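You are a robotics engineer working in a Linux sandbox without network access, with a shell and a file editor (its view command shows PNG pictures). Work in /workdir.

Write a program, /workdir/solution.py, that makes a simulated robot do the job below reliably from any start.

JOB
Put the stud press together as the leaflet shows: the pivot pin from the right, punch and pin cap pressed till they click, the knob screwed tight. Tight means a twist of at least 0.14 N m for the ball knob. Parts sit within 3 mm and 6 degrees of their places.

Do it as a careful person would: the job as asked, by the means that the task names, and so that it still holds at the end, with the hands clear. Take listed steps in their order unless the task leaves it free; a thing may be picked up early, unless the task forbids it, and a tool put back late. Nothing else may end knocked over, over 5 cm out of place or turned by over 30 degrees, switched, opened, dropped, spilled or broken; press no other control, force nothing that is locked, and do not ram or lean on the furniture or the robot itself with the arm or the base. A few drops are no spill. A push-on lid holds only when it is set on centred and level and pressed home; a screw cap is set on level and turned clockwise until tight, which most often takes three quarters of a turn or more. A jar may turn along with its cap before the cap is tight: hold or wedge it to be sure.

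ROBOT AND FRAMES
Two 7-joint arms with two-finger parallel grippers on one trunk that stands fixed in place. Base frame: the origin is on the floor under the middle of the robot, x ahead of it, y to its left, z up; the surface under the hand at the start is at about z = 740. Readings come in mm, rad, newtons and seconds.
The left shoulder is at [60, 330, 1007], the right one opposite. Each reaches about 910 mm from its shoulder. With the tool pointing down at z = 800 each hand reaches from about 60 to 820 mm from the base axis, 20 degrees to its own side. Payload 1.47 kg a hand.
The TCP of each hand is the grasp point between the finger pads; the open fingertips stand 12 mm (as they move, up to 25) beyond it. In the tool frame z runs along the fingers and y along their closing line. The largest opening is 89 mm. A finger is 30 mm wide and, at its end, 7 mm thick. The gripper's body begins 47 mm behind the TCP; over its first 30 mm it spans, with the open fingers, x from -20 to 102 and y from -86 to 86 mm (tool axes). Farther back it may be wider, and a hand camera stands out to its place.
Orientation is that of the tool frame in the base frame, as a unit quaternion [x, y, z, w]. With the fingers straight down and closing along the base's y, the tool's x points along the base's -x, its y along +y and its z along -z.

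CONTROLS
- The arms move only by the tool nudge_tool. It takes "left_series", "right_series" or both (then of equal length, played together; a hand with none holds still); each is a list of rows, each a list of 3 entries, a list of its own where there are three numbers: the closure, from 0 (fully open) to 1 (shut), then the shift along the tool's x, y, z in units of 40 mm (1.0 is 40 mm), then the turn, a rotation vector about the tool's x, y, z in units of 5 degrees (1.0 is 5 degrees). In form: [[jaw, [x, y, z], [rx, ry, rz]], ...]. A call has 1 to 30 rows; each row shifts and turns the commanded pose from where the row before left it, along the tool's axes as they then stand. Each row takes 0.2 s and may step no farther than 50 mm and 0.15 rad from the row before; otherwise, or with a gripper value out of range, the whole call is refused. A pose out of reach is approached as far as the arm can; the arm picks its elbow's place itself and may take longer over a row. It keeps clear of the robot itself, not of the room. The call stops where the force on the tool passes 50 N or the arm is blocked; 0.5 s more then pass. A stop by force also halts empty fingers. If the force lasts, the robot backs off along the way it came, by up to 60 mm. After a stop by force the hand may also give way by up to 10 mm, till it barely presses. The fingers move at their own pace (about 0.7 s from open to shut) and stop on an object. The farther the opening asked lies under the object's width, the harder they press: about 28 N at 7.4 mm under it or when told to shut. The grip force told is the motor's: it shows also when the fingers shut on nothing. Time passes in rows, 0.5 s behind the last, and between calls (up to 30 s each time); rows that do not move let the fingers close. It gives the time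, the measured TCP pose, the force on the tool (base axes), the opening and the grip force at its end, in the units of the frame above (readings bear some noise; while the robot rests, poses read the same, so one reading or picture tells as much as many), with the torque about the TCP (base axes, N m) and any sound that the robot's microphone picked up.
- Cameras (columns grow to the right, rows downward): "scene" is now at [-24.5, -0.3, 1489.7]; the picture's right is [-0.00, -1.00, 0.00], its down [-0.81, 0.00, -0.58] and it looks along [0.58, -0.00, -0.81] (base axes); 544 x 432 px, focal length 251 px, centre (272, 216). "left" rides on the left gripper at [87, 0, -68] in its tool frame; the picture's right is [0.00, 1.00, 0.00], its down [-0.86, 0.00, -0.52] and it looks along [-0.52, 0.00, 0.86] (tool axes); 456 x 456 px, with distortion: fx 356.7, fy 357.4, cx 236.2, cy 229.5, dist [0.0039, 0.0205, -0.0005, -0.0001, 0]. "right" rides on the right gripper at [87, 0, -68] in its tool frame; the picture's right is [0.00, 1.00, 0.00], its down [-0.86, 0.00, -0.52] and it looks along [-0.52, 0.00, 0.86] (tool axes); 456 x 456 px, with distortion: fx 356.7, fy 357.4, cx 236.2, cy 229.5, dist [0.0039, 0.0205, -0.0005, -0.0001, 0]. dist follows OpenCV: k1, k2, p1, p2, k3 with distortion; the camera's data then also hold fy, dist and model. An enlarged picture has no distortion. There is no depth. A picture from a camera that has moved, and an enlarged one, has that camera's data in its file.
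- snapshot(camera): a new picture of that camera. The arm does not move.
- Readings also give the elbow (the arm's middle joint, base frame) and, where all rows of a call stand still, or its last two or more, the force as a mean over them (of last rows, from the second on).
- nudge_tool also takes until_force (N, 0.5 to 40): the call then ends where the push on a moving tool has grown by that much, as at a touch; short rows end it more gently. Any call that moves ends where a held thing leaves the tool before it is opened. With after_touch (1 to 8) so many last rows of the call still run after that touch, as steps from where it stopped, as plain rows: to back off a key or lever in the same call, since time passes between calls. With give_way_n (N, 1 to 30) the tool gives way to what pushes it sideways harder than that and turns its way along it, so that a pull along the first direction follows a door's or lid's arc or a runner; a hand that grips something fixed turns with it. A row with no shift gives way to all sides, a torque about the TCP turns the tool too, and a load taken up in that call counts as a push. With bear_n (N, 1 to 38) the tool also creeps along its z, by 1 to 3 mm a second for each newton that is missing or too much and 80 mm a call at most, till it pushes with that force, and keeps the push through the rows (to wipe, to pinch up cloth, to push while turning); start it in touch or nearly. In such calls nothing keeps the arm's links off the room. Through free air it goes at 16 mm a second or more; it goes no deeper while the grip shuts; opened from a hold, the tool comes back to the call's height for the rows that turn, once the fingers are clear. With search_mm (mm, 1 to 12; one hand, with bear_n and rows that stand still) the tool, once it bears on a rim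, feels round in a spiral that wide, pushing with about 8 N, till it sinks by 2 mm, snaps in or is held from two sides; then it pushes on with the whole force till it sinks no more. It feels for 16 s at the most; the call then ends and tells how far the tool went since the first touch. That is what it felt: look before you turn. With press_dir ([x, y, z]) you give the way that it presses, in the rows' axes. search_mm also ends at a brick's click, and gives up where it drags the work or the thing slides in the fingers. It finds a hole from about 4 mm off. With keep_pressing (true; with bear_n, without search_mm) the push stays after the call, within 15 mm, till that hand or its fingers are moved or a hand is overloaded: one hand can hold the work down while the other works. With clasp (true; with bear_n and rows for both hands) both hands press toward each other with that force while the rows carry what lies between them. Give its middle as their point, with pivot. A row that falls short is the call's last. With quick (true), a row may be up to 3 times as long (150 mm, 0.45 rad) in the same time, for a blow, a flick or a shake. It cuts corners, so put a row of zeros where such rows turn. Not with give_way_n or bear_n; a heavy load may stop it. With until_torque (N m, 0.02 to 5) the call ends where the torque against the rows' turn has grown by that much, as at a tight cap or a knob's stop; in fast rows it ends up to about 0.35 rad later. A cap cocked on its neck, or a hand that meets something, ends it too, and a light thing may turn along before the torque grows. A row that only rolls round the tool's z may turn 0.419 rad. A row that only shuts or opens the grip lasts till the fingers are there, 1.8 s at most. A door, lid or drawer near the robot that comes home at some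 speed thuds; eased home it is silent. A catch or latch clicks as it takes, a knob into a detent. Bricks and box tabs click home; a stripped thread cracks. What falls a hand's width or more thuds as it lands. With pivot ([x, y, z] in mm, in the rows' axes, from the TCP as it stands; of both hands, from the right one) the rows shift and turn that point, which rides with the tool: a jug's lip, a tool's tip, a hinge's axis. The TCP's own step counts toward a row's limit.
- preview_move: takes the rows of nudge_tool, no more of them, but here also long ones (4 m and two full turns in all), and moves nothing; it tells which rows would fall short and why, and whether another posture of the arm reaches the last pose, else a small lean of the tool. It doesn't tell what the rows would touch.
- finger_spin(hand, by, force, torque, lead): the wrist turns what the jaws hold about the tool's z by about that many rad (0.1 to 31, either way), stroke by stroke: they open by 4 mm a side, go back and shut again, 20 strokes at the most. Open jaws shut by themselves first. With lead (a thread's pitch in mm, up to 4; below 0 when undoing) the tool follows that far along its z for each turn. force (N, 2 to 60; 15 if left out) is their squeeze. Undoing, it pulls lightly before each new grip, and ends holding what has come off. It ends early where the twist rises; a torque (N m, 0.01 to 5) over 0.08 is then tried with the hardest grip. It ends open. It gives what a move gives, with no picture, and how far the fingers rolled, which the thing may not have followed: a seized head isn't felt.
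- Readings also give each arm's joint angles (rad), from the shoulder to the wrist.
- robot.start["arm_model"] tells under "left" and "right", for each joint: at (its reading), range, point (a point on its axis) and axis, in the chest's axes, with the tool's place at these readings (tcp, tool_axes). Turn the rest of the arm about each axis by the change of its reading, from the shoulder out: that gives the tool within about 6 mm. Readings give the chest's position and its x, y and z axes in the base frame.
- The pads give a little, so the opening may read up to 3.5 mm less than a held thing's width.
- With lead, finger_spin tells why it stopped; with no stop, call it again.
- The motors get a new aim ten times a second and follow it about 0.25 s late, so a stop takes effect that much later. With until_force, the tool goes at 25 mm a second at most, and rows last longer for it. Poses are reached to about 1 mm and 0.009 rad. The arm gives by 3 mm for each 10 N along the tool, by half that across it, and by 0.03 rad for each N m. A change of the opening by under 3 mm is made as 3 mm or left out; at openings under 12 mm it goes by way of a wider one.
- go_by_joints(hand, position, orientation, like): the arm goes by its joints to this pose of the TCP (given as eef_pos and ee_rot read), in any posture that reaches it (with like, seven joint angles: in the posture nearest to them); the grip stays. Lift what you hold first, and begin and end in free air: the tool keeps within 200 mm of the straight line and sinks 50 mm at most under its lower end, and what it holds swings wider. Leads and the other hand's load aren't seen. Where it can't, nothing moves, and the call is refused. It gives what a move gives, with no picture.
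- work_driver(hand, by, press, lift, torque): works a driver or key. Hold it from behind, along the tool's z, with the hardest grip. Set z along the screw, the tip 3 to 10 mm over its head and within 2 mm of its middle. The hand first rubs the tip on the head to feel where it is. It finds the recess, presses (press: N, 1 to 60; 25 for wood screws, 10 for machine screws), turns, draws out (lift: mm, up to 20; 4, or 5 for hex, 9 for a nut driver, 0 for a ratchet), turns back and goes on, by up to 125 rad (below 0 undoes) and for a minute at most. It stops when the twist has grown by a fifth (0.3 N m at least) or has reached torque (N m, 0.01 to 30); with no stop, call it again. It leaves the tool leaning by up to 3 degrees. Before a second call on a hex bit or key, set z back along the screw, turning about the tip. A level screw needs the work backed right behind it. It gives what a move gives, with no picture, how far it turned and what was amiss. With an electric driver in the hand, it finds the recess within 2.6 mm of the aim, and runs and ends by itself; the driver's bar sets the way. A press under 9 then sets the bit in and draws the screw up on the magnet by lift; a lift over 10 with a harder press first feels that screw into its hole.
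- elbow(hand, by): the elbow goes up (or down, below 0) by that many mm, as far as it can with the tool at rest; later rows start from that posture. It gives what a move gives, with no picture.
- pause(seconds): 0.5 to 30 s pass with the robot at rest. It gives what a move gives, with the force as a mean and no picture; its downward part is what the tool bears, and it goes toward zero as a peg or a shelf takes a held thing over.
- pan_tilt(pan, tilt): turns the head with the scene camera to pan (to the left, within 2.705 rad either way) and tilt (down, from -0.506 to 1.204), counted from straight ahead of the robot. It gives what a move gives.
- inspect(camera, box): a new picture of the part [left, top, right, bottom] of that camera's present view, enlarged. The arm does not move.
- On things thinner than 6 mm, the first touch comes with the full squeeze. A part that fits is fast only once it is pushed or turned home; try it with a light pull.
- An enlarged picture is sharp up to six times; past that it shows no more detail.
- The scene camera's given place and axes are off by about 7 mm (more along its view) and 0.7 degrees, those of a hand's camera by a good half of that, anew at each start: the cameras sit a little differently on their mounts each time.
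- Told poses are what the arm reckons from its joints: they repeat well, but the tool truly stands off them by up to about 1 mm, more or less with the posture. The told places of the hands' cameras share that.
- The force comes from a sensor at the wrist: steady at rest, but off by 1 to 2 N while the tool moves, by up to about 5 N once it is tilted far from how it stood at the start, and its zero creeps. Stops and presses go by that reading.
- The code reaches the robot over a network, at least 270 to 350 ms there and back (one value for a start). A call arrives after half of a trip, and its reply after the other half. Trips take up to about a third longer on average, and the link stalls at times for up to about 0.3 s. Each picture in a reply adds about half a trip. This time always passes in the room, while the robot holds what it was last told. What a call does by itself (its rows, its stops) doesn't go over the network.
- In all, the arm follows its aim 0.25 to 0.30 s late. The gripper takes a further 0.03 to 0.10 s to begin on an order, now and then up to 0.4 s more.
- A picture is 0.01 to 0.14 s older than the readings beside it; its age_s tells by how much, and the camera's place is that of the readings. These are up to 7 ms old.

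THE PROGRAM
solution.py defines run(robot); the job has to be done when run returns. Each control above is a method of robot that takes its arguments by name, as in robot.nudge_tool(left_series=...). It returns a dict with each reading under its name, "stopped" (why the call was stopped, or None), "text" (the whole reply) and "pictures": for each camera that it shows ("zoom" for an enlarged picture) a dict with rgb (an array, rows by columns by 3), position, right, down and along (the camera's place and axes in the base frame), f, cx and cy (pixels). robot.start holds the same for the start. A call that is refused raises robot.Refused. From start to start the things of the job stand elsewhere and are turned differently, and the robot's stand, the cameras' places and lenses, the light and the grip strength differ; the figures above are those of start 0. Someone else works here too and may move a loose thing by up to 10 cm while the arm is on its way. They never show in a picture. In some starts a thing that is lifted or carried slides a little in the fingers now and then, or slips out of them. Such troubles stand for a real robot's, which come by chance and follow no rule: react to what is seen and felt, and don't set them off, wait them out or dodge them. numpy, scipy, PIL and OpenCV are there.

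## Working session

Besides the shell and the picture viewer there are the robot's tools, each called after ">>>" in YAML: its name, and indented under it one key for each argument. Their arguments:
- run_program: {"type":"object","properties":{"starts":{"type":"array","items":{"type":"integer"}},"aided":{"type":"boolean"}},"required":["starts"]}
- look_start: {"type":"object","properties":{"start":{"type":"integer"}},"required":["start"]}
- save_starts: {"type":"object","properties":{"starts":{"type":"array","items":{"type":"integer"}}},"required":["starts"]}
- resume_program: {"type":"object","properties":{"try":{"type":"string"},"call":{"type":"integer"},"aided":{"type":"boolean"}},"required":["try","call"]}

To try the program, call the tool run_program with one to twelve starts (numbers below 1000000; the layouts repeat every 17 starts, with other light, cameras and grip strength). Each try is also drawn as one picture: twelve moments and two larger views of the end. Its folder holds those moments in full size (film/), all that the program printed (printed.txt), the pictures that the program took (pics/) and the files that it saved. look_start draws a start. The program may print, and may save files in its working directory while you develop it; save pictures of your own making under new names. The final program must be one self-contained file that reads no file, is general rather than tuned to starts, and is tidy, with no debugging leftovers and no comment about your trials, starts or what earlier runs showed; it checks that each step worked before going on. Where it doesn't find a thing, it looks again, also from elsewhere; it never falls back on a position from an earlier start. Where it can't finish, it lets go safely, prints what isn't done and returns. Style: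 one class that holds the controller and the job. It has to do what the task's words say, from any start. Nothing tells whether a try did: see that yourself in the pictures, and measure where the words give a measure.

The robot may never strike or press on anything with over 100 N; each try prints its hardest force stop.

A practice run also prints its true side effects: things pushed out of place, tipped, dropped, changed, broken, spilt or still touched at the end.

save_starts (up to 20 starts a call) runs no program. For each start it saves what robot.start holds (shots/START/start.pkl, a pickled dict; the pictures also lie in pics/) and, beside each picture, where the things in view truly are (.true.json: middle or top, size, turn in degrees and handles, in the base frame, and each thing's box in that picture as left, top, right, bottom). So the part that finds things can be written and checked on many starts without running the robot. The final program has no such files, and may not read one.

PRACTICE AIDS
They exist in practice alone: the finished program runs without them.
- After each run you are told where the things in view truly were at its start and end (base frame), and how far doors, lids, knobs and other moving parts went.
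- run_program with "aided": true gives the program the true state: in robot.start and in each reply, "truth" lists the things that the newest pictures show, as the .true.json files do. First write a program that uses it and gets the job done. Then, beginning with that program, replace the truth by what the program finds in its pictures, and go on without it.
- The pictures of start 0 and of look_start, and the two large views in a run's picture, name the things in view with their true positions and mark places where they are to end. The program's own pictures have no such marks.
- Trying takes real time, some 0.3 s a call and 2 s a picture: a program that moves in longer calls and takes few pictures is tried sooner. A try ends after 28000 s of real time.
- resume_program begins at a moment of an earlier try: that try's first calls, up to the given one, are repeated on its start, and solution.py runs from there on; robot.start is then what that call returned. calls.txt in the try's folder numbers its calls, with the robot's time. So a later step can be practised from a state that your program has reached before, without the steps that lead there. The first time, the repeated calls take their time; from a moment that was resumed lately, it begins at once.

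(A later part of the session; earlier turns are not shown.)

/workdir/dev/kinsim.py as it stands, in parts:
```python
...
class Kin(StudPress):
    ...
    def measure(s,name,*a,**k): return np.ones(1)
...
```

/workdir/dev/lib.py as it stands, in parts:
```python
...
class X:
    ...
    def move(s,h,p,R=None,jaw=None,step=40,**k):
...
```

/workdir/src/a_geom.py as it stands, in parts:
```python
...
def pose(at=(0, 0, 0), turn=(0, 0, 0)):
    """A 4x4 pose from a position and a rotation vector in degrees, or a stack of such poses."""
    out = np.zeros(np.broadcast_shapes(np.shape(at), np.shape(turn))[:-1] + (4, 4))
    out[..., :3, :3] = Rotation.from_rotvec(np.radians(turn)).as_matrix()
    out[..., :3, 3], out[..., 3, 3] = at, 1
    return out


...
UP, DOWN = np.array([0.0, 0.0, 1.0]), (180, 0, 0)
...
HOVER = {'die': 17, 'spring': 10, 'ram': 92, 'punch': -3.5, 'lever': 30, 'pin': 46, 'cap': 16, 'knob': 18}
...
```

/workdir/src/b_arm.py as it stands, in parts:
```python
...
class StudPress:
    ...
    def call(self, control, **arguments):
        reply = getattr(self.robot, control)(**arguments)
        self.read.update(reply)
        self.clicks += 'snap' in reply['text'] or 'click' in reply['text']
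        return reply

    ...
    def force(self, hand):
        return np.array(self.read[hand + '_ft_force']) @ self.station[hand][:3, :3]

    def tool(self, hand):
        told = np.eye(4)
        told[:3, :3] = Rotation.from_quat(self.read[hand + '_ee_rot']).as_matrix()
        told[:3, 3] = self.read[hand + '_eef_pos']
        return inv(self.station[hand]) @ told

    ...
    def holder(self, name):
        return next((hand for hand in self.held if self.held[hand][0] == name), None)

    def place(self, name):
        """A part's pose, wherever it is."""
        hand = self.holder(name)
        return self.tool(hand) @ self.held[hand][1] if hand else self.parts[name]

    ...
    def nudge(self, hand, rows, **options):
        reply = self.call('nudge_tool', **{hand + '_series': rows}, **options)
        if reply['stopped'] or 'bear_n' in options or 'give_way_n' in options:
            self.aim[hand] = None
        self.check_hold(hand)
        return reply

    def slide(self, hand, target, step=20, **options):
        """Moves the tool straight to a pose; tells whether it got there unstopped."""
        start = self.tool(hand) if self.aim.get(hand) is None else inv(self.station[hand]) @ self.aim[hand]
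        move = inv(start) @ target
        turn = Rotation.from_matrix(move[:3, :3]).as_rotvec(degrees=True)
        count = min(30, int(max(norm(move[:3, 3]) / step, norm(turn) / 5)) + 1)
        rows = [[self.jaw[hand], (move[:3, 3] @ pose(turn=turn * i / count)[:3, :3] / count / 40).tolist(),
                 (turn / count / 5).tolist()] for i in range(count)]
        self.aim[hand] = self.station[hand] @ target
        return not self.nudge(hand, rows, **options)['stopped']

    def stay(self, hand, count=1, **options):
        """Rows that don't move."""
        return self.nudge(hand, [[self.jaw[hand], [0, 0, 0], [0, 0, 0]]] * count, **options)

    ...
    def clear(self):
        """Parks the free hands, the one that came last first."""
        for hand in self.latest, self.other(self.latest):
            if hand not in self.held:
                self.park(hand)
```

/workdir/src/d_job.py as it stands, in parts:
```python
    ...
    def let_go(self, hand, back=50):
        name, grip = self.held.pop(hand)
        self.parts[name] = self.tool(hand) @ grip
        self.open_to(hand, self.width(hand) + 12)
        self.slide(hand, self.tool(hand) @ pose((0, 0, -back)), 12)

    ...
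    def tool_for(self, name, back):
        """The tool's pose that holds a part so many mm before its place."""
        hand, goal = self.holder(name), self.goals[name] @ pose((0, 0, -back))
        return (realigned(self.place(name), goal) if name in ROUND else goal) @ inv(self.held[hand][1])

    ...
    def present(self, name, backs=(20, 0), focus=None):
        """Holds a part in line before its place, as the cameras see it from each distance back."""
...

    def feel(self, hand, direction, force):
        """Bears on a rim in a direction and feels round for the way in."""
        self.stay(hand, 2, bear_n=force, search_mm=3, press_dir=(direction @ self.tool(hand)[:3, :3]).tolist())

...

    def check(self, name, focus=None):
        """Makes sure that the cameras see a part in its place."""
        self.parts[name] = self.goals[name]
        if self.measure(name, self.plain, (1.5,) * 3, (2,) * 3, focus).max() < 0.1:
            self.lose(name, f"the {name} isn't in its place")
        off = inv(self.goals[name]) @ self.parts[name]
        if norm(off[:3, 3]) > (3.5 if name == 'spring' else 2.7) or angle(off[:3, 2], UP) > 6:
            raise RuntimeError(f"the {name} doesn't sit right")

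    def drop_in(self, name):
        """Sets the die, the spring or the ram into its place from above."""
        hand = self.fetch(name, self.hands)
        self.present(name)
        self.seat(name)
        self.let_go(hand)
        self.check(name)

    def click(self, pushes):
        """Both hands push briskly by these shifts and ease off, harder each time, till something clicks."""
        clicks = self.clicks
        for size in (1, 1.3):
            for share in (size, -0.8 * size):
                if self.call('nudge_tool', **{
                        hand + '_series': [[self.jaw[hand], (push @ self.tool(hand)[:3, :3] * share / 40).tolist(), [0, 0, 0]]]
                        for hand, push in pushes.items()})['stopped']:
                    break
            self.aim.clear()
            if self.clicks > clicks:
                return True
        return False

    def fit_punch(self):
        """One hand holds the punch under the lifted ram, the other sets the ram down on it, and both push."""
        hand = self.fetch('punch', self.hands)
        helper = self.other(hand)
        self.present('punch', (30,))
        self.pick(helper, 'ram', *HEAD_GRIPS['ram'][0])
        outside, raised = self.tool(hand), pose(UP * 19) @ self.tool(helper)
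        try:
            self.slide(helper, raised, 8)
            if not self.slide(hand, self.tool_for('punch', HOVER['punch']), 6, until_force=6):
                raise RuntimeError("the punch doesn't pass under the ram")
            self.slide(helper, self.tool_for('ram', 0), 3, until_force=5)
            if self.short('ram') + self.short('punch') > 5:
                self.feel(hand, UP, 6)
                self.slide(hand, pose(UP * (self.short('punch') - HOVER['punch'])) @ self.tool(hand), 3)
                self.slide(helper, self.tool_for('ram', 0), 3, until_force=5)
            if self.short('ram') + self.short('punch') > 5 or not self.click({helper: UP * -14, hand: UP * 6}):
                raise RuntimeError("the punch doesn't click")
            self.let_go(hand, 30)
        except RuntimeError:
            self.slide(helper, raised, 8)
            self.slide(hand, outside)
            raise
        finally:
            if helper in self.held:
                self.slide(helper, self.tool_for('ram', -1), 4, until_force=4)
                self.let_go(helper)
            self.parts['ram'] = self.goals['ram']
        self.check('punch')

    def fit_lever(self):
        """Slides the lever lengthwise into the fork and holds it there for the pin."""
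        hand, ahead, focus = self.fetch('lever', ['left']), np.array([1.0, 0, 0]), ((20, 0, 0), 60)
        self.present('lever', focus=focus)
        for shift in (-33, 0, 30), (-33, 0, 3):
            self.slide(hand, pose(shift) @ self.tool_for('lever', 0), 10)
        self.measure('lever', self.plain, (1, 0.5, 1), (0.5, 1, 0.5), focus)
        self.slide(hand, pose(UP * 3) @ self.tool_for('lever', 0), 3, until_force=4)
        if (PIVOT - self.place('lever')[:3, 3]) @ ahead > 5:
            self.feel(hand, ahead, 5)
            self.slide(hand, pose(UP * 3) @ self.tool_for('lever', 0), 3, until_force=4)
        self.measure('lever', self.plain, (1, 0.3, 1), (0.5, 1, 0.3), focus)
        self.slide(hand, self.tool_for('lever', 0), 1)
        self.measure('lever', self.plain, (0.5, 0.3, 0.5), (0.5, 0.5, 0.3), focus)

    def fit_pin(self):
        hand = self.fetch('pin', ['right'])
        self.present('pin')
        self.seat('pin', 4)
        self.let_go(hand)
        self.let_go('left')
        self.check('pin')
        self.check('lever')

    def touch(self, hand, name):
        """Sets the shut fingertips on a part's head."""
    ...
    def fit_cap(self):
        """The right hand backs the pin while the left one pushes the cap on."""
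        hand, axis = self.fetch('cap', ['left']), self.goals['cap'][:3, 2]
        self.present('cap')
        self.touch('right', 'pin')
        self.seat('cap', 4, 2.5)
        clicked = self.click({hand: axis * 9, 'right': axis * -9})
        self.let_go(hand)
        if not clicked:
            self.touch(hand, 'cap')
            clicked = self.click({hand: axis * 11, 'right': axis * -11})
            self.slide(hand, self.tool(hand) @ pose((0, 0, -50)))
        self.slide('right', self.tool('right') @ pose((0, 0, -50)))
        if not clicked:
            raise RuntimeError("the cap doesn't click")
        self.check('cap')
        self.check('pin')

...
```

```bash
cd /workdir && cat dev/devbase.py dev/steps.py dev/e8.py dev/e9.py dev/e13.py dev/build.sh dev/last.sh dev/kinsim.py dev/fake.py
```

```text
import time as _time, pickle as _pickle
from PIL import Image as _Image
NAMES={'cup die':'die','return spring':'spring','press ram':'ram','stud punch':'punch','press lever':'lever','pivot pin':'pin','pin cap':'cap','ball knob':'knob'}
_log=open('log.txt','a')
def log(*a):
    print(*[np.round(x,2).tolist() if isinstance(x,(np.ndarray,float,np.floating)) else x for x in a],file=_log,flush=True)
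def print(*a,file=None,flush=True,_p=print): _p(*a,file=_log,flush=True)
class Dev(StudPress):
    def call(self,control,**k):
        self.n=getattr(self,'n',0)+1
        try: r=super().call(control,**k)
        except self.robot.Refused as e:
            log(f'#{self.n}',control,'REFUSED',e); self.n-=1; raise
        hs=[k['hand']] if 'hand' in k else [h for h in self.hands if h+'_series' in k]
        for h in hs:
            known=('time','left_','right_','chest','head pan','left joints','right joints')
            extra=[l for l in r['text'].split('\n') if not l.startswith(known)]
            log(f'#{self.n} t{r["time"]:.0f}',control[:5],h[0],self.tool(h)[:3,3].round(1),'w',self.width(h),'F',self.force(h).round(1),{a:np.round(b,2).tolist() for a,b in k.items() if a not in('hand','position','orientation','like','left_series','right_series')} or '',
                ('dq',round(float(abs(self.joints(h)-k['like']).max()),2),self.joints(h).round(1).tolist()) if 'like' in k else '',' | '.join(extra))
        if not hs: log(f'#{self.n}',control,k.get('camera',''))
        for t in r.get('truth',[]):
            self.truth=getattr(self,'truth',{}); self.truth[t['name']]=t
        return r
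    def note(self,name,views,at,rough,fine,ev,sh):
        m=lambda T: carry(T,MIDDLES[name]); self.k=getattr(self,'k',0)+1
        t=[t for n,t in getattr(self,'truth',{}).items() if NAMES.get(n)==name]
        log(f'  M{self.k}',name,''.join(v.camera[0] for v in views),'at',fine[:3,3].round(1),'ax',fine[:3,2].round(3).tolist(),'d',(m(fine)-m(at)).round(1),round(float(angle(at[:3,2],fine[:3,2])),1),'r-f',round(float(norm(m(fine)-m(rough))),1),'ev',ev,'sh',sh if sh is not ev else '',
            ('true',(np.array(t[0]['centre'])-self.S0[:3,3]).tolist(),t[0]['tilt']) if t and hasattr(self,'S0') else '')
        ims=[]
        for v in views[-4:]:
            im=np.clip(v.rgb-2,0,255).astype(np.uint8).copy(); E=self.eye(v)
            for nm,T,col in ((name,fine,(255,0,255)),('press',np.eye(4),(0,255,255))):
                p=carry(T,outline(LOOKS[nm][0],(inv(T)@E)[:3,3],1.0)[0]); p=p[cover(p,E[:3,3],self.screens(v,nm)+(solids(SHAPES[name],fine) if nm=='press' else []),1.5)==0]
                u=project(v,carry(inv(E),p)); u=np.round(u[inside(v,u)]).astype(int); im[u[:,1],u[:,0]]=col
            if im.shape[0]>500:
                u=project(v,carry(inv(E),m(fine))).astype(int); im=np.array(_Image.fromarray(im).crop((u[0]-220,u[1]-220,u[0]+220,u[1]+220)))
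            ims.append(np.pad(im,((0,456-im.shape[0]),(0,0),(0,0))))
        if ims: _Image.fromarray(np.hstack(ims)).save(f'M{self.k:02d}_{name}.jpg',quality=92)
    def true_station(self):
        self.truth={t['name']:t for t in self.robot.start['truth']}
        c=self.truth['press frame']['centre']; return pose((c[0]-10,c[1],749))
    def true_pos(self,name):
        t=[t for n,t in self.truth.items() if NAMES.get(n)==name][0]
        return np.array(t['centre'])-self.S0[:3,3],t['yaw'],t['tilt']
    def see(self,name=None,box=None):
        if box is None:
            r=self.call('snapshot',camera='scene')
        else: r=self.call('inspect',camera='scene',box=box)
        if name: log('  TRUE',name,*self.true_pos(name))
    def zoom(self,cam,point,radius):
        if cam=='scene':
            p=self.robot.start['pictures']['scene']; C=np.eye(4); C[:3,:3]=np.c_[p['right'],p['down'],p['along']]; C[:3,3]=p['position']; C=inv(self.S0)@C; W,H=544,432
        else: p=self.robot.start['pictures'][cam]; C=self.tool(cam)@CAMERA; W=H=456
        x,y,z=carry(inv(C),np.array([point],float))[0]; u,v,r=p['cx']+p['f']*x/z,p['cy']+p['f']*y/z,p['f']*radius/z
        b=[int(np.clip(a,0,m)) for a,m in zip((u-r,v-r,u+r,v+r),(W,H,W,H))]
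        return self.call('inspect',camera=cam,box=b)
    def true_parts(self):
        self.parts=dict(SOCKETS)
        for n,(h,turn) in {'ram':(10,(0,0,0)),'spring':(0,DOWN),'cap':(0,DOWN),'knob':(0,DOWN)}.items():
            self.parts[n]=pose(self.true_pos(n)[0]*[1,1,0]+[0,0,h],turn)
        c,yaw,_=self.true_pos('lever')
        self.parts['lever']=pose((c[0],c[1],10),(0,0,yaw+90))@pose((83.5,0,0),(0,180,0))
def pack(v):
    d=dict(vars(v)); d['maps']={}; d.pop('image'); d['rgb']=cv2.imencode('.png',np.clip(v.rgb-1.5,0,255).astype(np.uint8))[1]; return d
def dump(s,name):
    d={k:v for k,v in s.__dict__.items() if k not in('robot','read','templates','sightings','views','plain')}
    d['read']={k:v for k,v in s.read.items() if k!='pictures'}; d['views']=[pack(v) for v in s.views]
    d['plain']={k:pack(v) for k,v in s.plain.items()}
    _pickle.dump(d,open(name,'wb'))

def unpack(d):
    v=SimpleNamespace(**d); v.rgb=cv2.imdecode(v.rgb,1).astype(np.float32)+2; v.image=np.sqrt(v.rgb*(120/np.median(v.rgb)))*16; return v
def resumed(robot,path):
    d=_pickle.load(open(path,'rb')); now=dict(robot.start)
    robot.start.update({k:d['read'][k] for k in('arm_model','chest axes','chest position')}); robot.start['pictures']={}
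    s=Dev(robot); s.__dict__.update(d); s.n0=s.n; s.k=0; s.views=[unpack(v) for v in s.views]; s.plain={k:unpack(v) for k,v in s.plain.items()}
    return s
ORDER=['die','spring','ram','punch','lever','pin','cap','knob']
def steps(s,last='knob',strict=True,skip=()):
    for name in ORDER[:ORDER.index(last)+1]:
        if name in s.done or name in skip: continue
        log('=====',name,round(_time.time()-_T0))
        if name in ORDER[:3]: s.attempt(s.drop_in,name)
        elif strict: s.clear(); getattr(s,'fit_'+name)()
        else: s.attempt(getattr(s,'fit_'+name))
        s.done.append(name); dump(s,f's_{name}.pkl'); log('CHECKPOINT',name,s.n)
_T0=_time.time()
def run(robot):
    s=Dev(robot); s.S0=s.true_station()
    s.set_up(); s.survey(); steps(s); s.clear()
def run(robot):
    s=resumed(robot,'/workdir/runs/023_start16/s_die.pkl'); steps(s,'pin')
def run(robot):
    s=resumed(robot,'/workdir/runs/031_start16/s_ram.pkl'); s.n=230
    s.read.update({k:v for k,v in robot.start.items() if k!='pictures'}); s.jaw={'left':1.0,'right':1.0}; s.aim={}
    s.held={'left':('punch',grasp(90,18.7,17.5)),'right':('ram',grasp(0,0,25.5))}; s.parts.pop('punch'); s.parts.pop('ram')
    def both(*rows,**k):
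        s.call('nudge_tool',**{h+'_series':[[s.jaw[h],(UP*r[i]@s.tool(h)[:3,:3]/40).tolist(),[0,0,0]] for r in rows] for i,h in enumerate(s.hands)},**k)
        log('   grip',s.read['left_gripper_force'],s.read['right_gripper_force'],s.clicks)
    def see():
        s.look('left',(0,0,98),25); s.call('snapshot',camera='scene'); log('   TRUE',s.true_pos('punch'),s.true_pos('ram'))
    s.jaw['left']=1-10.6/89; both((0,0),(0,0),(0,0)); both((-2,7))
    both((24,-30),(-22,18)); see()
    if not s.clicks:
        both((0,10)); both((0,0)); see(); s.jaw['right']=1-40/89; both((0,0)); see()
#!/bin/bash
# dev build: sources + dev helpers + given experiment
cd /workdir; cat src/[a-y]_*.py dev/devbase.py "$@" > solution.py; python3 -m py_compile solution.py
#!/bin/bash
# usage: last.sh [run-dir-prefix] ; env A=1 shows all moves, W width, F=from pattern
d=$(ls -d /workdir/runs/${1}* | tail -1); echo $d
python3 - "$d" <<'PY'
import sys,re,os
d=sys.argv[1]; A=os.environ.get('A'); W=int(os.environ.get('W',250)); F=os.environ.get('F'); N=int(os.environ.get('N',400))
on=not F; n=0
for l in open(d+'/log.txt'):
    l=l.rstrip()
    if F and re.search(F,l): on=True
    if not on or re.match(r'#\d+ (inspect|snapshot)',l): continue
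    m=re.search(r"\('dq', ([\d.]+), \[.*\]\)",l)
    l=re.sub(r"\('dq', ([\d.]+), \[.*\]\)",r'dq\1',l)
    if not A and (re.search(r'dq0\.[01]\d*$',l) or re.search(r'nudge .*F \[[^\]]*\]$',l)): continue
    l=re.sub(r'; the commanded pose now lies.*','',l).replace('the force on the tool changed by as much as was asked','force').replace(' (left hand)','').replace(' (right hand)','')
    print(re.sub(r'  +',' ',l.replace(', ',' '))[:W]); n+=1
    if n>=N: break
PY
tail -3 $d/printed.txt
import sys,time
exec(open('/workdir/dev/offl.py').read())
class Kin(StudPress):
    """kinematics only; vision is perfect"""
    def setq(s,h,q,T=None):
        T=s.station[h]@(s.forward(h,q[None])[0][0] if T is None else T)
        s.read[h+'_joint angles']=q.tolist(); s.read[h+'_eef_pos']=T[:3,3].tolist(); s.read[h+'_ee_rot']=Rotation.from_matrix(T[:3,:3]).as_quat().tolist()
    def ik(s,h,T,q):
        lim=s.limits; s.limits=lambda h: np.transpose(s.robot.start['arm_model'][h]['range'])+np.array([[0.05],[-0.05]])
        q2,e=s.inverse(h,T[None],q[None],25); del s.limits
        if e[0]==0: print('   IK MISS',h,T[:3,3].round()); 
        return q2[0]
    def call(s,c,**k):
        s.n=getattr(s,'n',0)+1; text=''
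        if c=='go_by_joints':
            h=k['hand']; T=np.eye(4); T[:3,:3]=Rotation.from_quat(k['orientation']).as_matrix(); T[:3,3]=k['position']; T=inv(s.station[h])@T
            s.setq(h,s.ik(h,T,np.array(k['like'])),T)
        elif c=='nudge_tool':
            for h in s.hands:
                for jaw,d,r in k.get(h+'_series',[]):
                    T=s.tool(h)@pose(np.array(d)*40,np.array(r)*5); s.setq(h,s.ik(h,T,s.joints(h)),T)
                    s.read[h+'_grip_width']=max(89*(1-jaw),s.want.get(h,0))
            if 'left_series' in k and 'right_series' in k: s.clicks+=1
        elif c=='finger_spin': text='twist'
        return dict(stopped=None,text=text)
    want={}
    def pick(s,h,name,grip,width):
        if V: print('  pick',h,name,[i for i,g in enumerate(HEAD_GRIPS[name]+STEM_GRIPS.get(name,[])) if g[0] is grip])
        s.picks.append(h[0]+name[0]); s.want={**s.want,h:width}; super().pick(h,name,grip,width)
    def let_go(s,h,back=50): s.want={**s.want,h:0}; super().let_go(h,back)
    def measure(s,name,*a,**k): return np.ones(1)
    def check(s,name,focus=None): s.parts[name]=s.goals[name]
    def survey(s): pass
    def route(s,h,g,m):
        t=time.time(); w=super().route(h,g,m)
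        if V and time.time()-t>3: print('   slow route',h,len(w),round(time.time()-t,1))
        return w
def kin(n):
    s=Kin(Fake(n)); t=truth(n); c=t['press frame']['centre']; S=s.S0=pose((c[0]-10,c[1],749)); s.station=dict.fromkeys(s.station,S); s.picks=[]
    s.parts,s.leaflet=pickle.load(open('/workdir/dev/layouts.pkl','rb'))[n]
    return s
V=False
if __name__=='__main__':
    V=len(sys.argv)==2
    for n in map(int,sys.argv[1:]):
        s=kin(n); out=[]; t0=time.time()
        try:
            for h in s.hands: s.open_to(h,89); s.park(h)
            for name in ['die','spring','ram','punch','lever','pin','cap','knob']:
                t=time.time(); s.clear(); s.picks=[]
                s.drop_in(name) if name in('die','spring','ram') else getattr(s,'fit_'+name)()
                s.done.append(name); out.append(f"{name}:{''.join(p[0] for p in s.picks)}:{time.time()-t:.0f}")
                if V: print(out[-1],s.n,flush=True)
            s.clear()
        except RuntimeError as e:
            out.append(f'FAIL {name}: {e}')
            if V: raise
        print(n,' '.join(out),s.n,round(time.time()-t0),flush=True)
import pickle, json, sys, glob, os
import numpy as np
src=''.join(open(f).read() for f in sorted(glob.glob('/workdir/src/[a-y]_*.py')))
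exec(compile(src,'src','exec'))
class Fake:
    class Refused(Exception): pass
    def __init__(s,n):
        s.start=pickle.load(open(f'/workdir/shots/{n}/start.pkl','rb'))
def truth(n):
    out={}
    for f in glob.glob(f'/workdir/shots/{n}/pics/*.true.json'):
        d=json.load(open(f))
        for t in (d if isinstance(d,list) else d.get('things',d.get('truth'))): out[t['name']]=t
    return out
def make(n):
    s=StudPress(Fake(n)); t=truth(n); c=t['press frame']['centre']; S=pose((c[0]-10,c[1],749))
    s.station={'left':S,'right':S,'scene':S}; s.parts=dict(SOCKETS); s.S0=S; s.T=t
    return s
```

```bash
cd /workdir && grep -h "commanded pose" runs/031_start1*/log.txt | cut -c1-520 | head -5; ls runs | tail -12; A=1 F="===== ram" N=200 dev/last.sh 031_start10 | grep -n -A14 "M.* ram lrs\|M.* ram srl\|M.* ram s" | tail -32 | cut -c1-260
```

```text
#204 t378 nudge l [2.0, -2.1, 296.1] w 28.0 F [-0.0, 0.1, -2.3] {'until_force': 6}  stopped in row 4 (left hand): the force on the tool changed by as much as was asked; the commanded pose now lies on the row's line, as far along as the tool got
#205 t385 nudge l [3.5, -2.7, 270.0] w 28.0 F [-0.2, 0.2, -2.1] {'bear_n': 6, 'search_mm': 3, 'press_dir': [0.1, 0.01, 1.0]}  the left tool went since the first touch: [1.2, -0.7, -25.8] | stopped in row 2 (left hand): it sank and bears again, or is held from two sides; the commanded pose is now the measured one
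#206 t386 nudge l [3.6, -2.9, 270.0] w 28.0 F [-0.3, 0.1, -2.3] {'until_force': 3.0}  stopped in row 2 (left hand): the force on the tool changed by as much as was asked; the commanded pose now lies on the row's line, as far along as the tool got
#208 t405 nudge l [5.5, -1.7, 268.9] w 27.6 F [-0.3, -0.4, -0.9] {'until_force': 3.0}  stopped in row 2 (left hand): the force on the tool changed by as much as was asked; the commanded pose now lies on the row's line, as far along as the tool got
#210 t424 nudge l [2.9, -3.2, 268.3] w 27.6 F [0.3, 0.1, -1.3] {'until_force': 3.0}  stopped in row 2 (left hand): the force on the tool changed by as much as was asked; the commanded pose now lies on the row's line, as far along as the tool got
026_start16
027_start16
028_start10
029_start10
030_start10
031_start10
031_start16
032_start16
033_start16
034_start16
035_start16
036_start16
36-#203 t377 nudge l [2.1 -1.6 302.2] w 28.0 F [-0.0 0.1 -2.3]
37-#204 t378 nudge l [2.0 -2.1 296.1] w 28.0 F [-0.0 0.1 -2.3] {'until_force': 6} stopped in row 4: force
38-#205 t385 nudge l [3.5 -2.7 270.0] w 28.0 F [-0.2 0.2 -2.1] {'bear_n': 6 'search_mm': 3 'press_dir': [0.1 0.01 1.0]} the left tool went since the first touch: [1.2 -0.7 -25.8] | stopped in row 2: it sank and bears again or is held from two sides; the
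39-#206 t386 nudge l [3.6 -2.9 270.0] w 28.0 F [-0.3 0.1 -2.3] {'until_force': 3.0} stopped in row 2: force
40-#207 t404 nudge l [5.9 -1.6 268.9] w 27.6 F [1.0 -0.0 3.5] {'bear_n': 6 'search_mm': 3 'press_dir': [0.09 0.01 1.0]} the left tool went since the first touch: [1.6 1.5 -1.0]
41-#208 t405 nudge l [5.5 -1.7 268.9] w 27.6 F [-0.3 -0.4 -0.9] {'until_force': 3.0} stopped in row 2: force
42-#209 t422 nudge l [3.6 -3.2 268.2] w 27.6 F [1.4 0.4 3.7] {'bear_n': 6 'search_mm': 3 'press_dir': [0.09 0.01 1.0]} the left tool went since the first touch: [-1.7 -1.6 -0.8]
43-#210 t424 nudge l [2.9 -3.2 268.3] w 27.6 F [0.3 0.1 -1.3] {'until_force': 3.0} stopped in row 2: force
44-Trying again: the ram doesn't go in.
45-#211 t425 nudge r [-0.3 -149.3 255.6] w 42.4 F [0.8 -0.6 0.6]
46-#212 t428 nudge r [-1.1 -184.5 284.8] w 42.4 F [0.9 -0.2 0.1] {'until_force': 12}
47-#213 t430 nudge l [2.7 -3.8 301.2] w 27.6 F [-0.0 0.1 -2.6]
48-#214 t432 go_by r [-44.2 -359.5 428.6] w 42.4 F [0.4 -0.4 0.5] dq0.05
49-#215 t434 go_by r [-131.4 -431.0 462.7] w 42.4 F [0.7 -0.5 0.3] dq0.05
--
54: M21 ram srl at [1.2 0.2 297.6] ax [-0.111 0.011 -0.994] d [-5.1 0.8 1.2] 6.5 r-f 0.4 ev [0.13 0.27 0.29] sh [0.87 0.78 0.92] ('true' [-3.0 0.0 260.0] 174)
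55-#223 t446 nudge l [-0.3 -2.0 301.3] w 27.6 F [-0.0 0.0 -2.4]
56: M22 ram srl at [-0.1 -0.7 277.8] ax [0.001 -0.005 -1.0] d [0.1 -0.4 1.1] 0.2 r-f 0.8 ev [0.12 0.3 0.29] sh [0.78 0.85 0.9] ('true' [0.0 -1.0 239.0] 180)
57-#227 t452 nudge l [0.0 -1.9 299.8] w 27.6 F [-0.2 0.1 -2.3]
58-#228 t454 nudge l [0.4 -1.0 294.7] w 27.2 F [0.2 0.1 -0.9] {'until_force': 6} stopped in row 4: force
59-#229 t458 nudge l [-0.2 0.5 287.5] w 27.2 F [0.3 -0.3 -1.4] {'bear_n': 6 'search_mm': 3 'press_dir': [-0.02 -0.0 1.0]} the left tool went since the first touch: [-0.3 1.8 -6.9] | stopped in row 2: it sank and bears again or is held from two sides; th
60-#230 t459 nudge l [0.2 0.7 287.5] w 27.2 F [0.2 -0.3 -1.4] {'until_force': 3.0} stopped in row 2: force
61-#231 t476 nudge l [3.3 1.5 283.4] w 27.2 F [-1.0 0.2 3.9] {'bear_n': 6 'search_mm': 3 'press_dir': [-0.02 0.0 1.0]} the left tool went since the first touch: [2.9 0.6 -3.7]
62-#232 t478 nudge l [3.6 1.2 283.6] w 27.2 F [0.6 0.0 -0.5] {'until_force': 3.0} stopped in row 2: force
63-#233 t495 nudge l [5.6 1.6 280.6] w 27.6 F [1.0 0.8 4.6] {'bear_n': 6 'search_mm': 3 'press_dir': [-0.02 0.0 1.0]} the left tool went since the first touch: [2.1 0.1 -3.0]
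64-#234 t497 nudge l [5.1 1.4 280.8] w 27.2 F [1.0 -0.9 0.1] {'until_force': 3.0} stopped in row 3: force
65-Trying again: the ram doesn't go in.
66-#235 t498 nudge r [1.3 -148.9 255.1] w 54.4 F [0.9 -0.4 0.4]
67-#236 t501 nudge r [1.1 -183.4 283.2] w 54.4 F [0.6 -0.3 0.2] {'until_force': 12}
68-#237 t502 nudge l [5.5 1.8 299.5] w 27.2 F [-0.3 0.1 -2.1]
69-#238 t504 go_by r [-51.4 -303.2 305.7] w 54.4 F [0.6 -0.1 0.3] dq0.05
70-#239 t506 go_by r [-131.5 -431.5 372.7] w 54.4 F [0.5 -0.3 0.6] dq0.01
```

```bash
cd /workdir && for r in runs/02[0-9]* runs/03[01]*; do echo $r; awk '/===== /{p=$2} /until_force|bear_n/{ if (p=="ram"||p=="die") print p, $0}' $r/log.txt | grep -v "until_force': 7\|until_force': 12" | sed -E 's/the force on the tool changed.*/force/; s/\| stopped.*//; s/\{.bear_n.*\}/FEEL/; s/the (left|right) tool went since the first touch//' | cut -c1-150 | head -8; done
```

```text
runs/020_start10
runs/021_start10
die #77 t127 nudge l [-6.9, -6.1, 75.8] w 23.6 F [-0.0, 0.5, 0.5] {'until_force': 6}  stopped in row 5 (left hand): force
ram #156 t270 nudge r [0.0, -0.7, 210.2] w 27.6 F [-1.0, -1.3, 3.1] {'until_force': 6}  
runs/022_start10
runs/023_start16
die #79 t161 nudge l [-3.1, -9.2, 75.4] w 23.6 F [1.7, 1.5, -1.9] {'until_force': 6}  stopped in row 5 (left hand): force
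runs/024_start16
ram #219 t394 nudge r [2.9, -1.0, 208.8] w 27.6 F [-0.9, 0.4, 2.0] {'until_force': 6}  
runs/025_start16
runs/026_start16
runs/027_start16
runs/028_start10
runs/029_start10
runs/030_start10
runs/031_start10
die #76 t149 nudge l [-7.1, 0.7, 76.2] w 23.6 F [-0.8, 1.1, 3.0] {'until_force': 6}  
ram #204 t378 nudge l [2.0, -2.1, 296.1] w 28.0 F [-0.0, 0.1, -2.3] {'until_force': 6}  stopped in row 4 (left hand): force
ram #205 t385 nudge l [3.5, -2.7, 270.0] w 28.0 F [-0.2, 0.2, -2.1] FEEL  : [1.2, -0.7, -25.8] 
ram #206 t386 nudge l [3.6, -2.9, 270.0] w 28.0 F [-0.3, 0.1, -2.3] {'until_force': 3.0}  stopped in row 2 (left hand): force
ram #207 t404 nudge l [5.9, -1.6, 268.9] w 27.6 F [1.0, -0.0, 3.5] FEEL  : [1.6, 1.5, -1.0]
ram #208 t405 nudge l [5.5, -1.7, 268.9] w 27.6 F [-0.3, -0.4, -0.9] {'until_force': 3.0}  stopped in row 2 (left hand): force
ram #209 t422 nudge l [3.6, -3.2, 268.2] w 27.6 F [1.4, 0.4, 3.7] FEEL  : [-1.7, -1.6, -0.8]
ram #210 t424 nudge l [2.9, -3.2, 268.3] w 27.6 F [0.3, 0.1, -1.3] {'until_force': 3.0}  stopped in row 2 (left hand): force
runs/031_start16
die #75 t150 nudge l [-7.4, -1.2, 77.0] w 23.2 F [0.4, 1.2, -0.2] {'until_force': 6}  stopped in row 5 (left hand): force
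ram #164 t310 nudge r [2.2, -1.0, 209.1] w 27.6 F [-0.9, -1.1, 2.0] {'until_force': 6}  
```

```bash
cd /workdir && A=1 F="===== spring" N=200 W=215 dev/last.sh 031_start10 | grep -v "go_by" | head -42
```

```text
/workdir/runs/031_start10
===== spring 295
#90 t176 nudge l [-129.9 409.3 372.4] w 46.4 F [0.1 0.0 0.1]
 M10 spring l at [30.1 177.7 -0.1] ax [-0.0 -0.0 -1.0] d [-0.7 0.9 0.0] 0.0 r-f 0.1 ev [-0.09] sh [0.06] ('true' [84.0 203.0 13.0] 0)
Trying again: the spring is no longer where it was.
#93 t181 nudge l [31.1 177.2 87.2] w 58.4 F [-0.1 -0.0 -0.1]
#94 t183 nudge l [30.6 177.3 132.7] w 58.4 F [0.3 0.1 0.1] {'until_force': 12}
#95 t184 nudge r [-131.1 -431.5 373.0] w 88.8 F [0.5 0.0 -0.2]
#96 t187 nudge r [-131.3 -431.6 417.9] w 88.8 F [0.1 -0.0 -0.1] {'until_force': 12}
 M11 spring at [0.0 0.0 0.0] ax [0.0 0.0 1.0] d [0.0 0.0 0.0] 0.0 r-f 0.0 ev [0.0] sh ('true' [84.0 203.0 13.0] 0)
 M12 spring sllrr at [84.5 203.8 0.4] ax [0.005 0.054 -0.999] d [0.0 0.0 0.0] 0.0 r-f 0.0 ev [0.07 0.22 0.45 -0.0 -0.0] sh ('true' [84.0 203.0 13.0] 0)
#138 t261 nudge l [-130.0 409.1 371.9] w 46.4 F [-0.1 0.1 0.0]
 M13 spring l at [83.6 202.7 -0.1] ax [-0.003 -0.004 -1.0] d [-0.8 -0.4 -0.0] 0.3 r-f 0.2 ev [0.59] sh [0.71] ('true' [84.0 203.0 13.0] 0)
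#141 t268 nudge l [83.8 202.7 67.1] w 46.4 F [0.1 0.1 -0.1]
#142 t270 nudge l [83.8 202.7 31.5] w 46.4 F [0.1 0.4 0.0] {'until_force': 7}
#143 t271 nudge l [83.9 202.8 31.8] w 25.6 F [0.1 0.4 -0.1]
#144 t273 nudge l [83.9 203.2 86.8] w 25.6 F [0.4 0.0 -0.2]
#147 t278 nudge l [0.3 0.1 221.1] w 25.6 F [-0.1 0.1 -0.1]
 M14 spring srl at [-1.0 1.4 189.6] ax [0.019 -0.018 -1.0] d [-1.3 1.3 0.7] 1.6 r-f 0.3 ev [0.05 0.25 0.45] sh [0.82 0.71 0.65] ('true' [-1.0 2.0 202.0] 0)
#154 t291 nudge l [2.6 -1.6 200.2] w 25.6 F [0.3 0.2 0.1]
 M15 spring srl at [0.3 0.4 169.2] ax [-0.004 -0.003 -1.0] d [-0.7 0.4 0.2] 0.6 r-f 0.3 ev [0.07 0.24 0.21] sh [0.82 0.71 0.62] ('true' [0.0 0.0 182.0] 1)
#158 t295 nudge l [2.4 -1.6 200.2] w 25.6 F [0.3 0.1 0.1]
#159 t297 nudge l [2.6 -2.4 189.6] w 25.6 F [-0.8 0.7 3.9] {'until_force': 6}
#160 t299 nudge l [2.6 -2.4 189.6] w 37.6 F [-0.0 0.1 0.1]
#161 t301 nudge l [2.7 -3.3 239.7] w 37.6 F [0.1 -0.1 -0.0]
 M16 spring srl at [0.0 -1.2 159.2] ax [-0.024 -0.042 -0.999] d [0.3 -0.7 0.7] 2.8 r-f 0.2 ev [0.08 0.23 0.16] sh [0.82 0.57 0.52] ('true' [1.0 -1.0 171.0] 0)
CHECKPOINT spring 164
===== ram 469
#171 t320 nudge r [-131.4 -430.8 372.8] w 38.8 F [0.7 0.0 0.0]
 M17 ram r at [-86.4 105.1 10.0] ax [0.002 -0.001 1.0] d [-1.5 0.3 0.0] 0.1 r-f 0.3 ev [0.3] sh [0.91] ('true' [-85.0 105.0 48.0] 0)
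#175 t327 nudge r [-86.1 104.9 131.2] w 38.8 F [0.9 -0.3 0.2]
#176 t330 nudge r [-86.2 104.7 95.9] w 38.8 F [0.8 -0.4 -0.1] {'until_force': 7}
#177 t331 nudge r [-86.3 105.0 95.7] w 18.8 F [0.2 -0.7 -0.1]
#178 t332 nudge r [-86.2 105.0 150.7] w 18.8 F [0.6 -0.2 -2.3]
#182 t342 nudge l [-130.0 407.8 371.8] w 47.6 F [-0.0 0.0 -0.2]
 M18 ram lr at [-33.0 85.1 289.0] ax [0.051 -0.999 0.004] d [-0.8 -0.8 -0.4] 2.9 r-f 0.3 ev [0.12 0.29] sh [0.54 0.74] ('true' [-31.0 48.0 289.0] 90)
#186 t349 nudge l [-35.0 145.0 288.5] w 47.6 F [0.0 -0.1 0.4]
#187 t351 nudge l [-33.8 110.3 289.1] w 47.6 F [-0.2 -0.1 0.2] {'until_force': 7}
#188 t352 nudge l [-33.7 110.5 289.0] w 28.0 F [0.0 -0.0 0.1]
#189 t354 nudge r [-30.1 -0.0 289.8] w 30.4 F [1.0 -0.2 0.2]
#190 t356 nudge r [-30.4 -49.5 289.7] w 30.4 F [1.2 0.0 0.1]
#194 t364 nudge l [-0.1 0.1 322.1] w 28.0 F [0.1 0.1 -2.0]
```

```bash
cd /workdir && cp -r src src_ctx5 && python3 - <<'EOF'
import re
p='src/b_arm.py'; s=open(p).read()
old=s[s.index("        count = min(30, int(max(norm(move[:3, 3]) / step"):s.index("    def stay(self")]
new='''        count = int(max(norm(move[:3, 3]) / step, norm(turn) / 5)) + 1
        rows = [[self.jaw[hand], (move[:3, 3] @ pose(turn=turn * i / count)[:3, :3] / count / 40).tolist(),
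                 (turn / count / 5).tolist()] for i in range(count)]
        self.aim[hand] = self.station[hand] @ target
        return not any(self.nudge(hand, rows[i:i + 30], **options)['stopped'] for i in range(0, count, 30))

'''
s=s.replace(old,new); open(p,'w').write(s)

p='src/d_job.py'; s=open(p).read()
old=s[s.index("    def feel(self"):s.index("    def check(self")]
new='''    def push_in(self, hand, home, axis, force, slack, pitch=0.45, mate=None):
        """Takes the tool along an axis to a pose; where it meets a rim, it tries again a little to each side.

        A mate is (hand, span): that hand holds what the rims in this span before home belong to, and does the searching.
        """
        across = np.linalg.svd([axis])[2][1:]
        rim, middle, aside, tries = np.inf, np.zeros(3), np.zeros(3), 0
        while tries < 40:
            self.slide(hand, pose(aside + axis * 2.5) @ home, 1.5, until_force=force)
            short = (home[:3, 3] - self.tool(hand)[:3, 3]) @ axis
            if short < slack:
                return True
            if short < rim - 1.5:
                rim, middle, tries, rest = short, aside, 0, mate and self.tool(mate[0])
            tries += 1
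            shift = pitch * np.sqrt(tries) * np.array([np.cos(2.4 * tries), np.sin(2.4 * tries)]) @ across
            shared = mate and mate[1][0] < rim < mate[1][1]
            aside = middle + (0 if shared else shift)
            self.slide(hand, pose(aside - axis * (rim + 2)) @ home)
            if shared:
                self.slide(mate[0], pose(shift) @ rest)
        return False

    def seat(self, name, force=4, slack=1.5, **options):
        """Pushes a part that is in line into its place."""
        if not self.push_in(self.holder(name), self.tool_for(name, 0), self.goals[name][:3, 2], force, slack, **options):
            raise RuntimeError(f"the {name} doesn't go in")

'''
s=s.replace(old,new)
s=s.replace('''        self.present(name)
        self.seat(name)
        self.let_go(hand)''','''        self.present(name)
        self.seat(name, pitch=0.6)
        self.let_go(hand)''')
old=s[s.index("    def click(self"):s.index("    def fit_punch(self")]
new='''    def together(self, *rows):
        """Moves both hands at once through rows of {hand: shift}."""
        self.aim.clear()
        return not self.call('nudge_tool', **{
            hand + '_series': [[self.jaw[hand], (row[hand] @ self.tool(hand)[:3, :3] / 40).tolist(), [0, 0, 0]] for row in rows]
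            for hand in self.hands})['stopped']

'''
s=s.replace(old,new)
old=s[s.index("            self.slide(helper, self.tool_for('ram', 0), 3, until_force=5)\n"):s.index("            self.let_go(hand, 30)")]
new='''            if not self.push_in(helper, self.tool_for('ram', -HOVER['punch']), -UP, 4, 3.5):
                raise RuntimeError("the punch doesn't enter the ram")
            clicks = self.clicks
            self.together({hand: UP * -2, helper: UP * 7})
            self.together({hand: UP * 24, helper: UP * -30}, {hand: UP * -22, helper: UP * 18})
            if self.clicks == clicks:
                raise RuntimeError("the punch doesn't click")
'''
s=s.replace(old,new)
old=s[s.index("        self.slide(hand, pose(UP * 3) @ self.tool_for('lever', 0), 3, until_force=4)\n"):s.index("        self.measure('lever', self.plain, (1, 0.3, 1)")]
new='''        if not self.push_in(hand, pose((-2.5, 0, 3)) @ self.tool_for('lever', 0), ahead, 2.5, 2.5, 0.4):
            raise RuntimeError("the lever doesn't go into the fork")
'''
s=s.replace(old,new)
s=s.replace("self.seat('pin', 4)","self.seat('pin', 2.5, pitch=0.3, mate=('left', (12, 34)))")
old=s[s.index("        self.seat('cap', 4, 2.5)"):s.index("        self.slide('right', self.tool('right') @ pose((0, 0, -50)))")]
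new='''        self.seat('cap', 3, 3)
        self.let_go(hand)
        self.touch(hand, 'cap')
        clicks = self.clicks
        for depth in range(2, 20, 2):
            self.together({hand: axis * 2, 'right': axis * -2})
            if self.clicks > clicks:
                break
        clicked = self.clicks > clicks
        self.together({hand: axis * -depth, 'right': axis * depth})
        self.slide(hand, self.tool(hand) @ pose((0, 0, -50)))
'''
s=s.replace(old,new)
open(p,'w').write(s)
EOF
grep -n "CHECKPOINT" runs/031_start16/log.txt; sed -n '/def fit_punch/,/def fit_lever/p' src/d_job.py; A=1 F="===== punch" W=170 dev/last.sh 031_start16 | grep -v go_by | tail -22 | head -16
```

```text
91:CHECKPOINT die 80
142:CHECKPOINT spring 123
195:CHECKPOINT ram 169
    def fit_punch(self):
        """One hand holds the punch under the lifted ram, the other sets the ram down on it, and both push."""
        hand = self.fetch('punch', self.hands)
        helper = self.other(hand)
        self.present('punch', (30,))
        self.pick(helper, 'ram', *HEAD_GRIPS['ram'][0])
        outside, raised = self.tool(hand), pose(UP * 19) @ self.tool(helper)
        try:
            self.slide(helper, raised, 8)
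            if not self.slide(hand, self.tool_for('punch', HOVER['punch']), 6, until_force=6):
                raise RuntimeError("the punch doesn't pass under the ram")
            if not self.push_in(helper, self.tool_for('ram', -HOVER['punch']), -UP, 4, 3.5):
                raise RuntimeError("the punch doesn't enter the ram")
            clicks = self.clicks
            self.together({hand: UP * -2, helper: UP * 7})
            self.together({hand: UP * 24, helper: UP * -30}, {hand: UP * -22, helper: UP * 18})
            if self.clicks == clicks:
                raise RuntimeError("the punch doesn't click")
            self.let_go(hand, 30)
        except RuntimeError:
            self.slide(helper, raised, 8)
            self.slide(hand, outside)
            raise
        finally:
            if helper in self.held:
                self.slide(helper, self.tool_for('ram', -1), 4, until_force=4)
                self.let_go(helper)
            self.parts['ram'] = self.goals['ram']
        self.check('punch')

    def fit_lever(self):
#214 t405 nudge l [-41.3 -24.0 83.5] w 17.2 F [0.9 0.9 -2.4]
 M22 punch srl at [-26.4 -14.3 102.0] ax [0.008 0.008 1.0] d [-0.5 0.8 0.3] 0.6 r-f 0.6 ev [-0.05 0.3 0.17] sh [0.0 0.79 0.78] ('true' [-26.0 -14.0 100.0] 179)
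#220 t415 nudge l [-40.5 -25.0 83.3] w 17.2 F [1.1 0.6 -2.0]
#221 t416 nudge r [61.8 -136.8 168.3] w 48.0 F [-0.4 0.6 -0.1]
#225 t422 nudge r [-0.3 0.1 244.2] w 48.0 F [-0.5 0.6 0.2]
#226 t425 nudge r [0.3 -0.0 210.1] w 48.0 F [-0.3 0.4 0.3] {'until_force': 7}
#227 t426 nudge r [0.2 -0.3 210.1] w 27.6 F [-0.7 -0.6 0.7]
#228 t428 nudge r [-0.2 -0.6 229.3] w 27.6 F [-0.4 0.5 -2.1]
#229 t430 nudge l [-14.4 -9.4 83.7] w 17.2 F [1.1 1.1 -2.3] {'until_force': 6}
#230 t432 nudge r [0.4 -0.6 213.5] w 27.6 F [-0.4 0.4 -1.8] {'until_force': 5} stopped in row 7: force
#231 t434 nudge l [-15.9 -9.6 83.4] w 17.2 F [2.2 -0.6 -11.4]
#232 t435 nudge l [-14.8 -9.3 82.7] w 17.2 F [1.2 -0.2 -2.0]
#233 t436 nudge l [-16.1 -9.0 83.1] w 17.2 F [3.1 -0.9 -13.9]
#234 t438 nudge l [-14.5 -8.9 85.2] w 17.2 F [1.2 0.7 -2.3]
#235 t439 nudge r [0.0 0.0 229.5] w 27.2 F [0.1 1.2 -2.9]
#236 t441 nudge l [-40.7 -25.3 84.0] w 17.2 F [1.2 1.0 -2.3]
```

```bash
cd /workdir && python3 - <<'EOF'
p='src/d_job.py'; s=open(p).read()
old=s[s.index("        clicks = self.clicks\n        for depth"):s.index("        self.slide('right', self.tool('right') @ pose((0, 0, -50)))")]
new='''        clicks, ways = self.clicks, {hand: axis, 'right': -axis}
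        rest = {h: self.force(h) for h in ways}
        for push in range(6, 37, 5):
            self.together({h: ways[h] * 0.45 * (push - (rest[h] - self.force(h)) @ ways[h]) for h in ways})
            if self.clicks > clicks:
                break
        clicked = self.clicks > clicks
        self.together(*[{h: ways[h] * -15 for h in ways}] * 4)
'''
s=s.replace(old,new).replace("        self.slide('right', self.tool('right') @ pose((0, 0, -50)))\n","")
open(p,'w').write(s)
p='dev/kinsim.py'; s=open(p).read()
s=s.replace("    def measure(s,name","    def force(s,h): return np.zeros(3)\n    def measure(s,name"); open(p,'w').write(s)
EOF
timeout 500 python3 dev/kinsim.py 16 4 && dev/build.sh dev/steps.py dev/e8.py
```

```text
16 die:l:2 spring:l:3 ram:lr:4 punch:lrlr:7 lever:l:2 pin:r:1 cap:l:3 knob:l:2 245 24
4 die:r:2 spring:l:3 ram:lr:5 punch:rlrl:8 lever:l:2 pin:r:1 cap:l:3 knob:l:2 253 28
```

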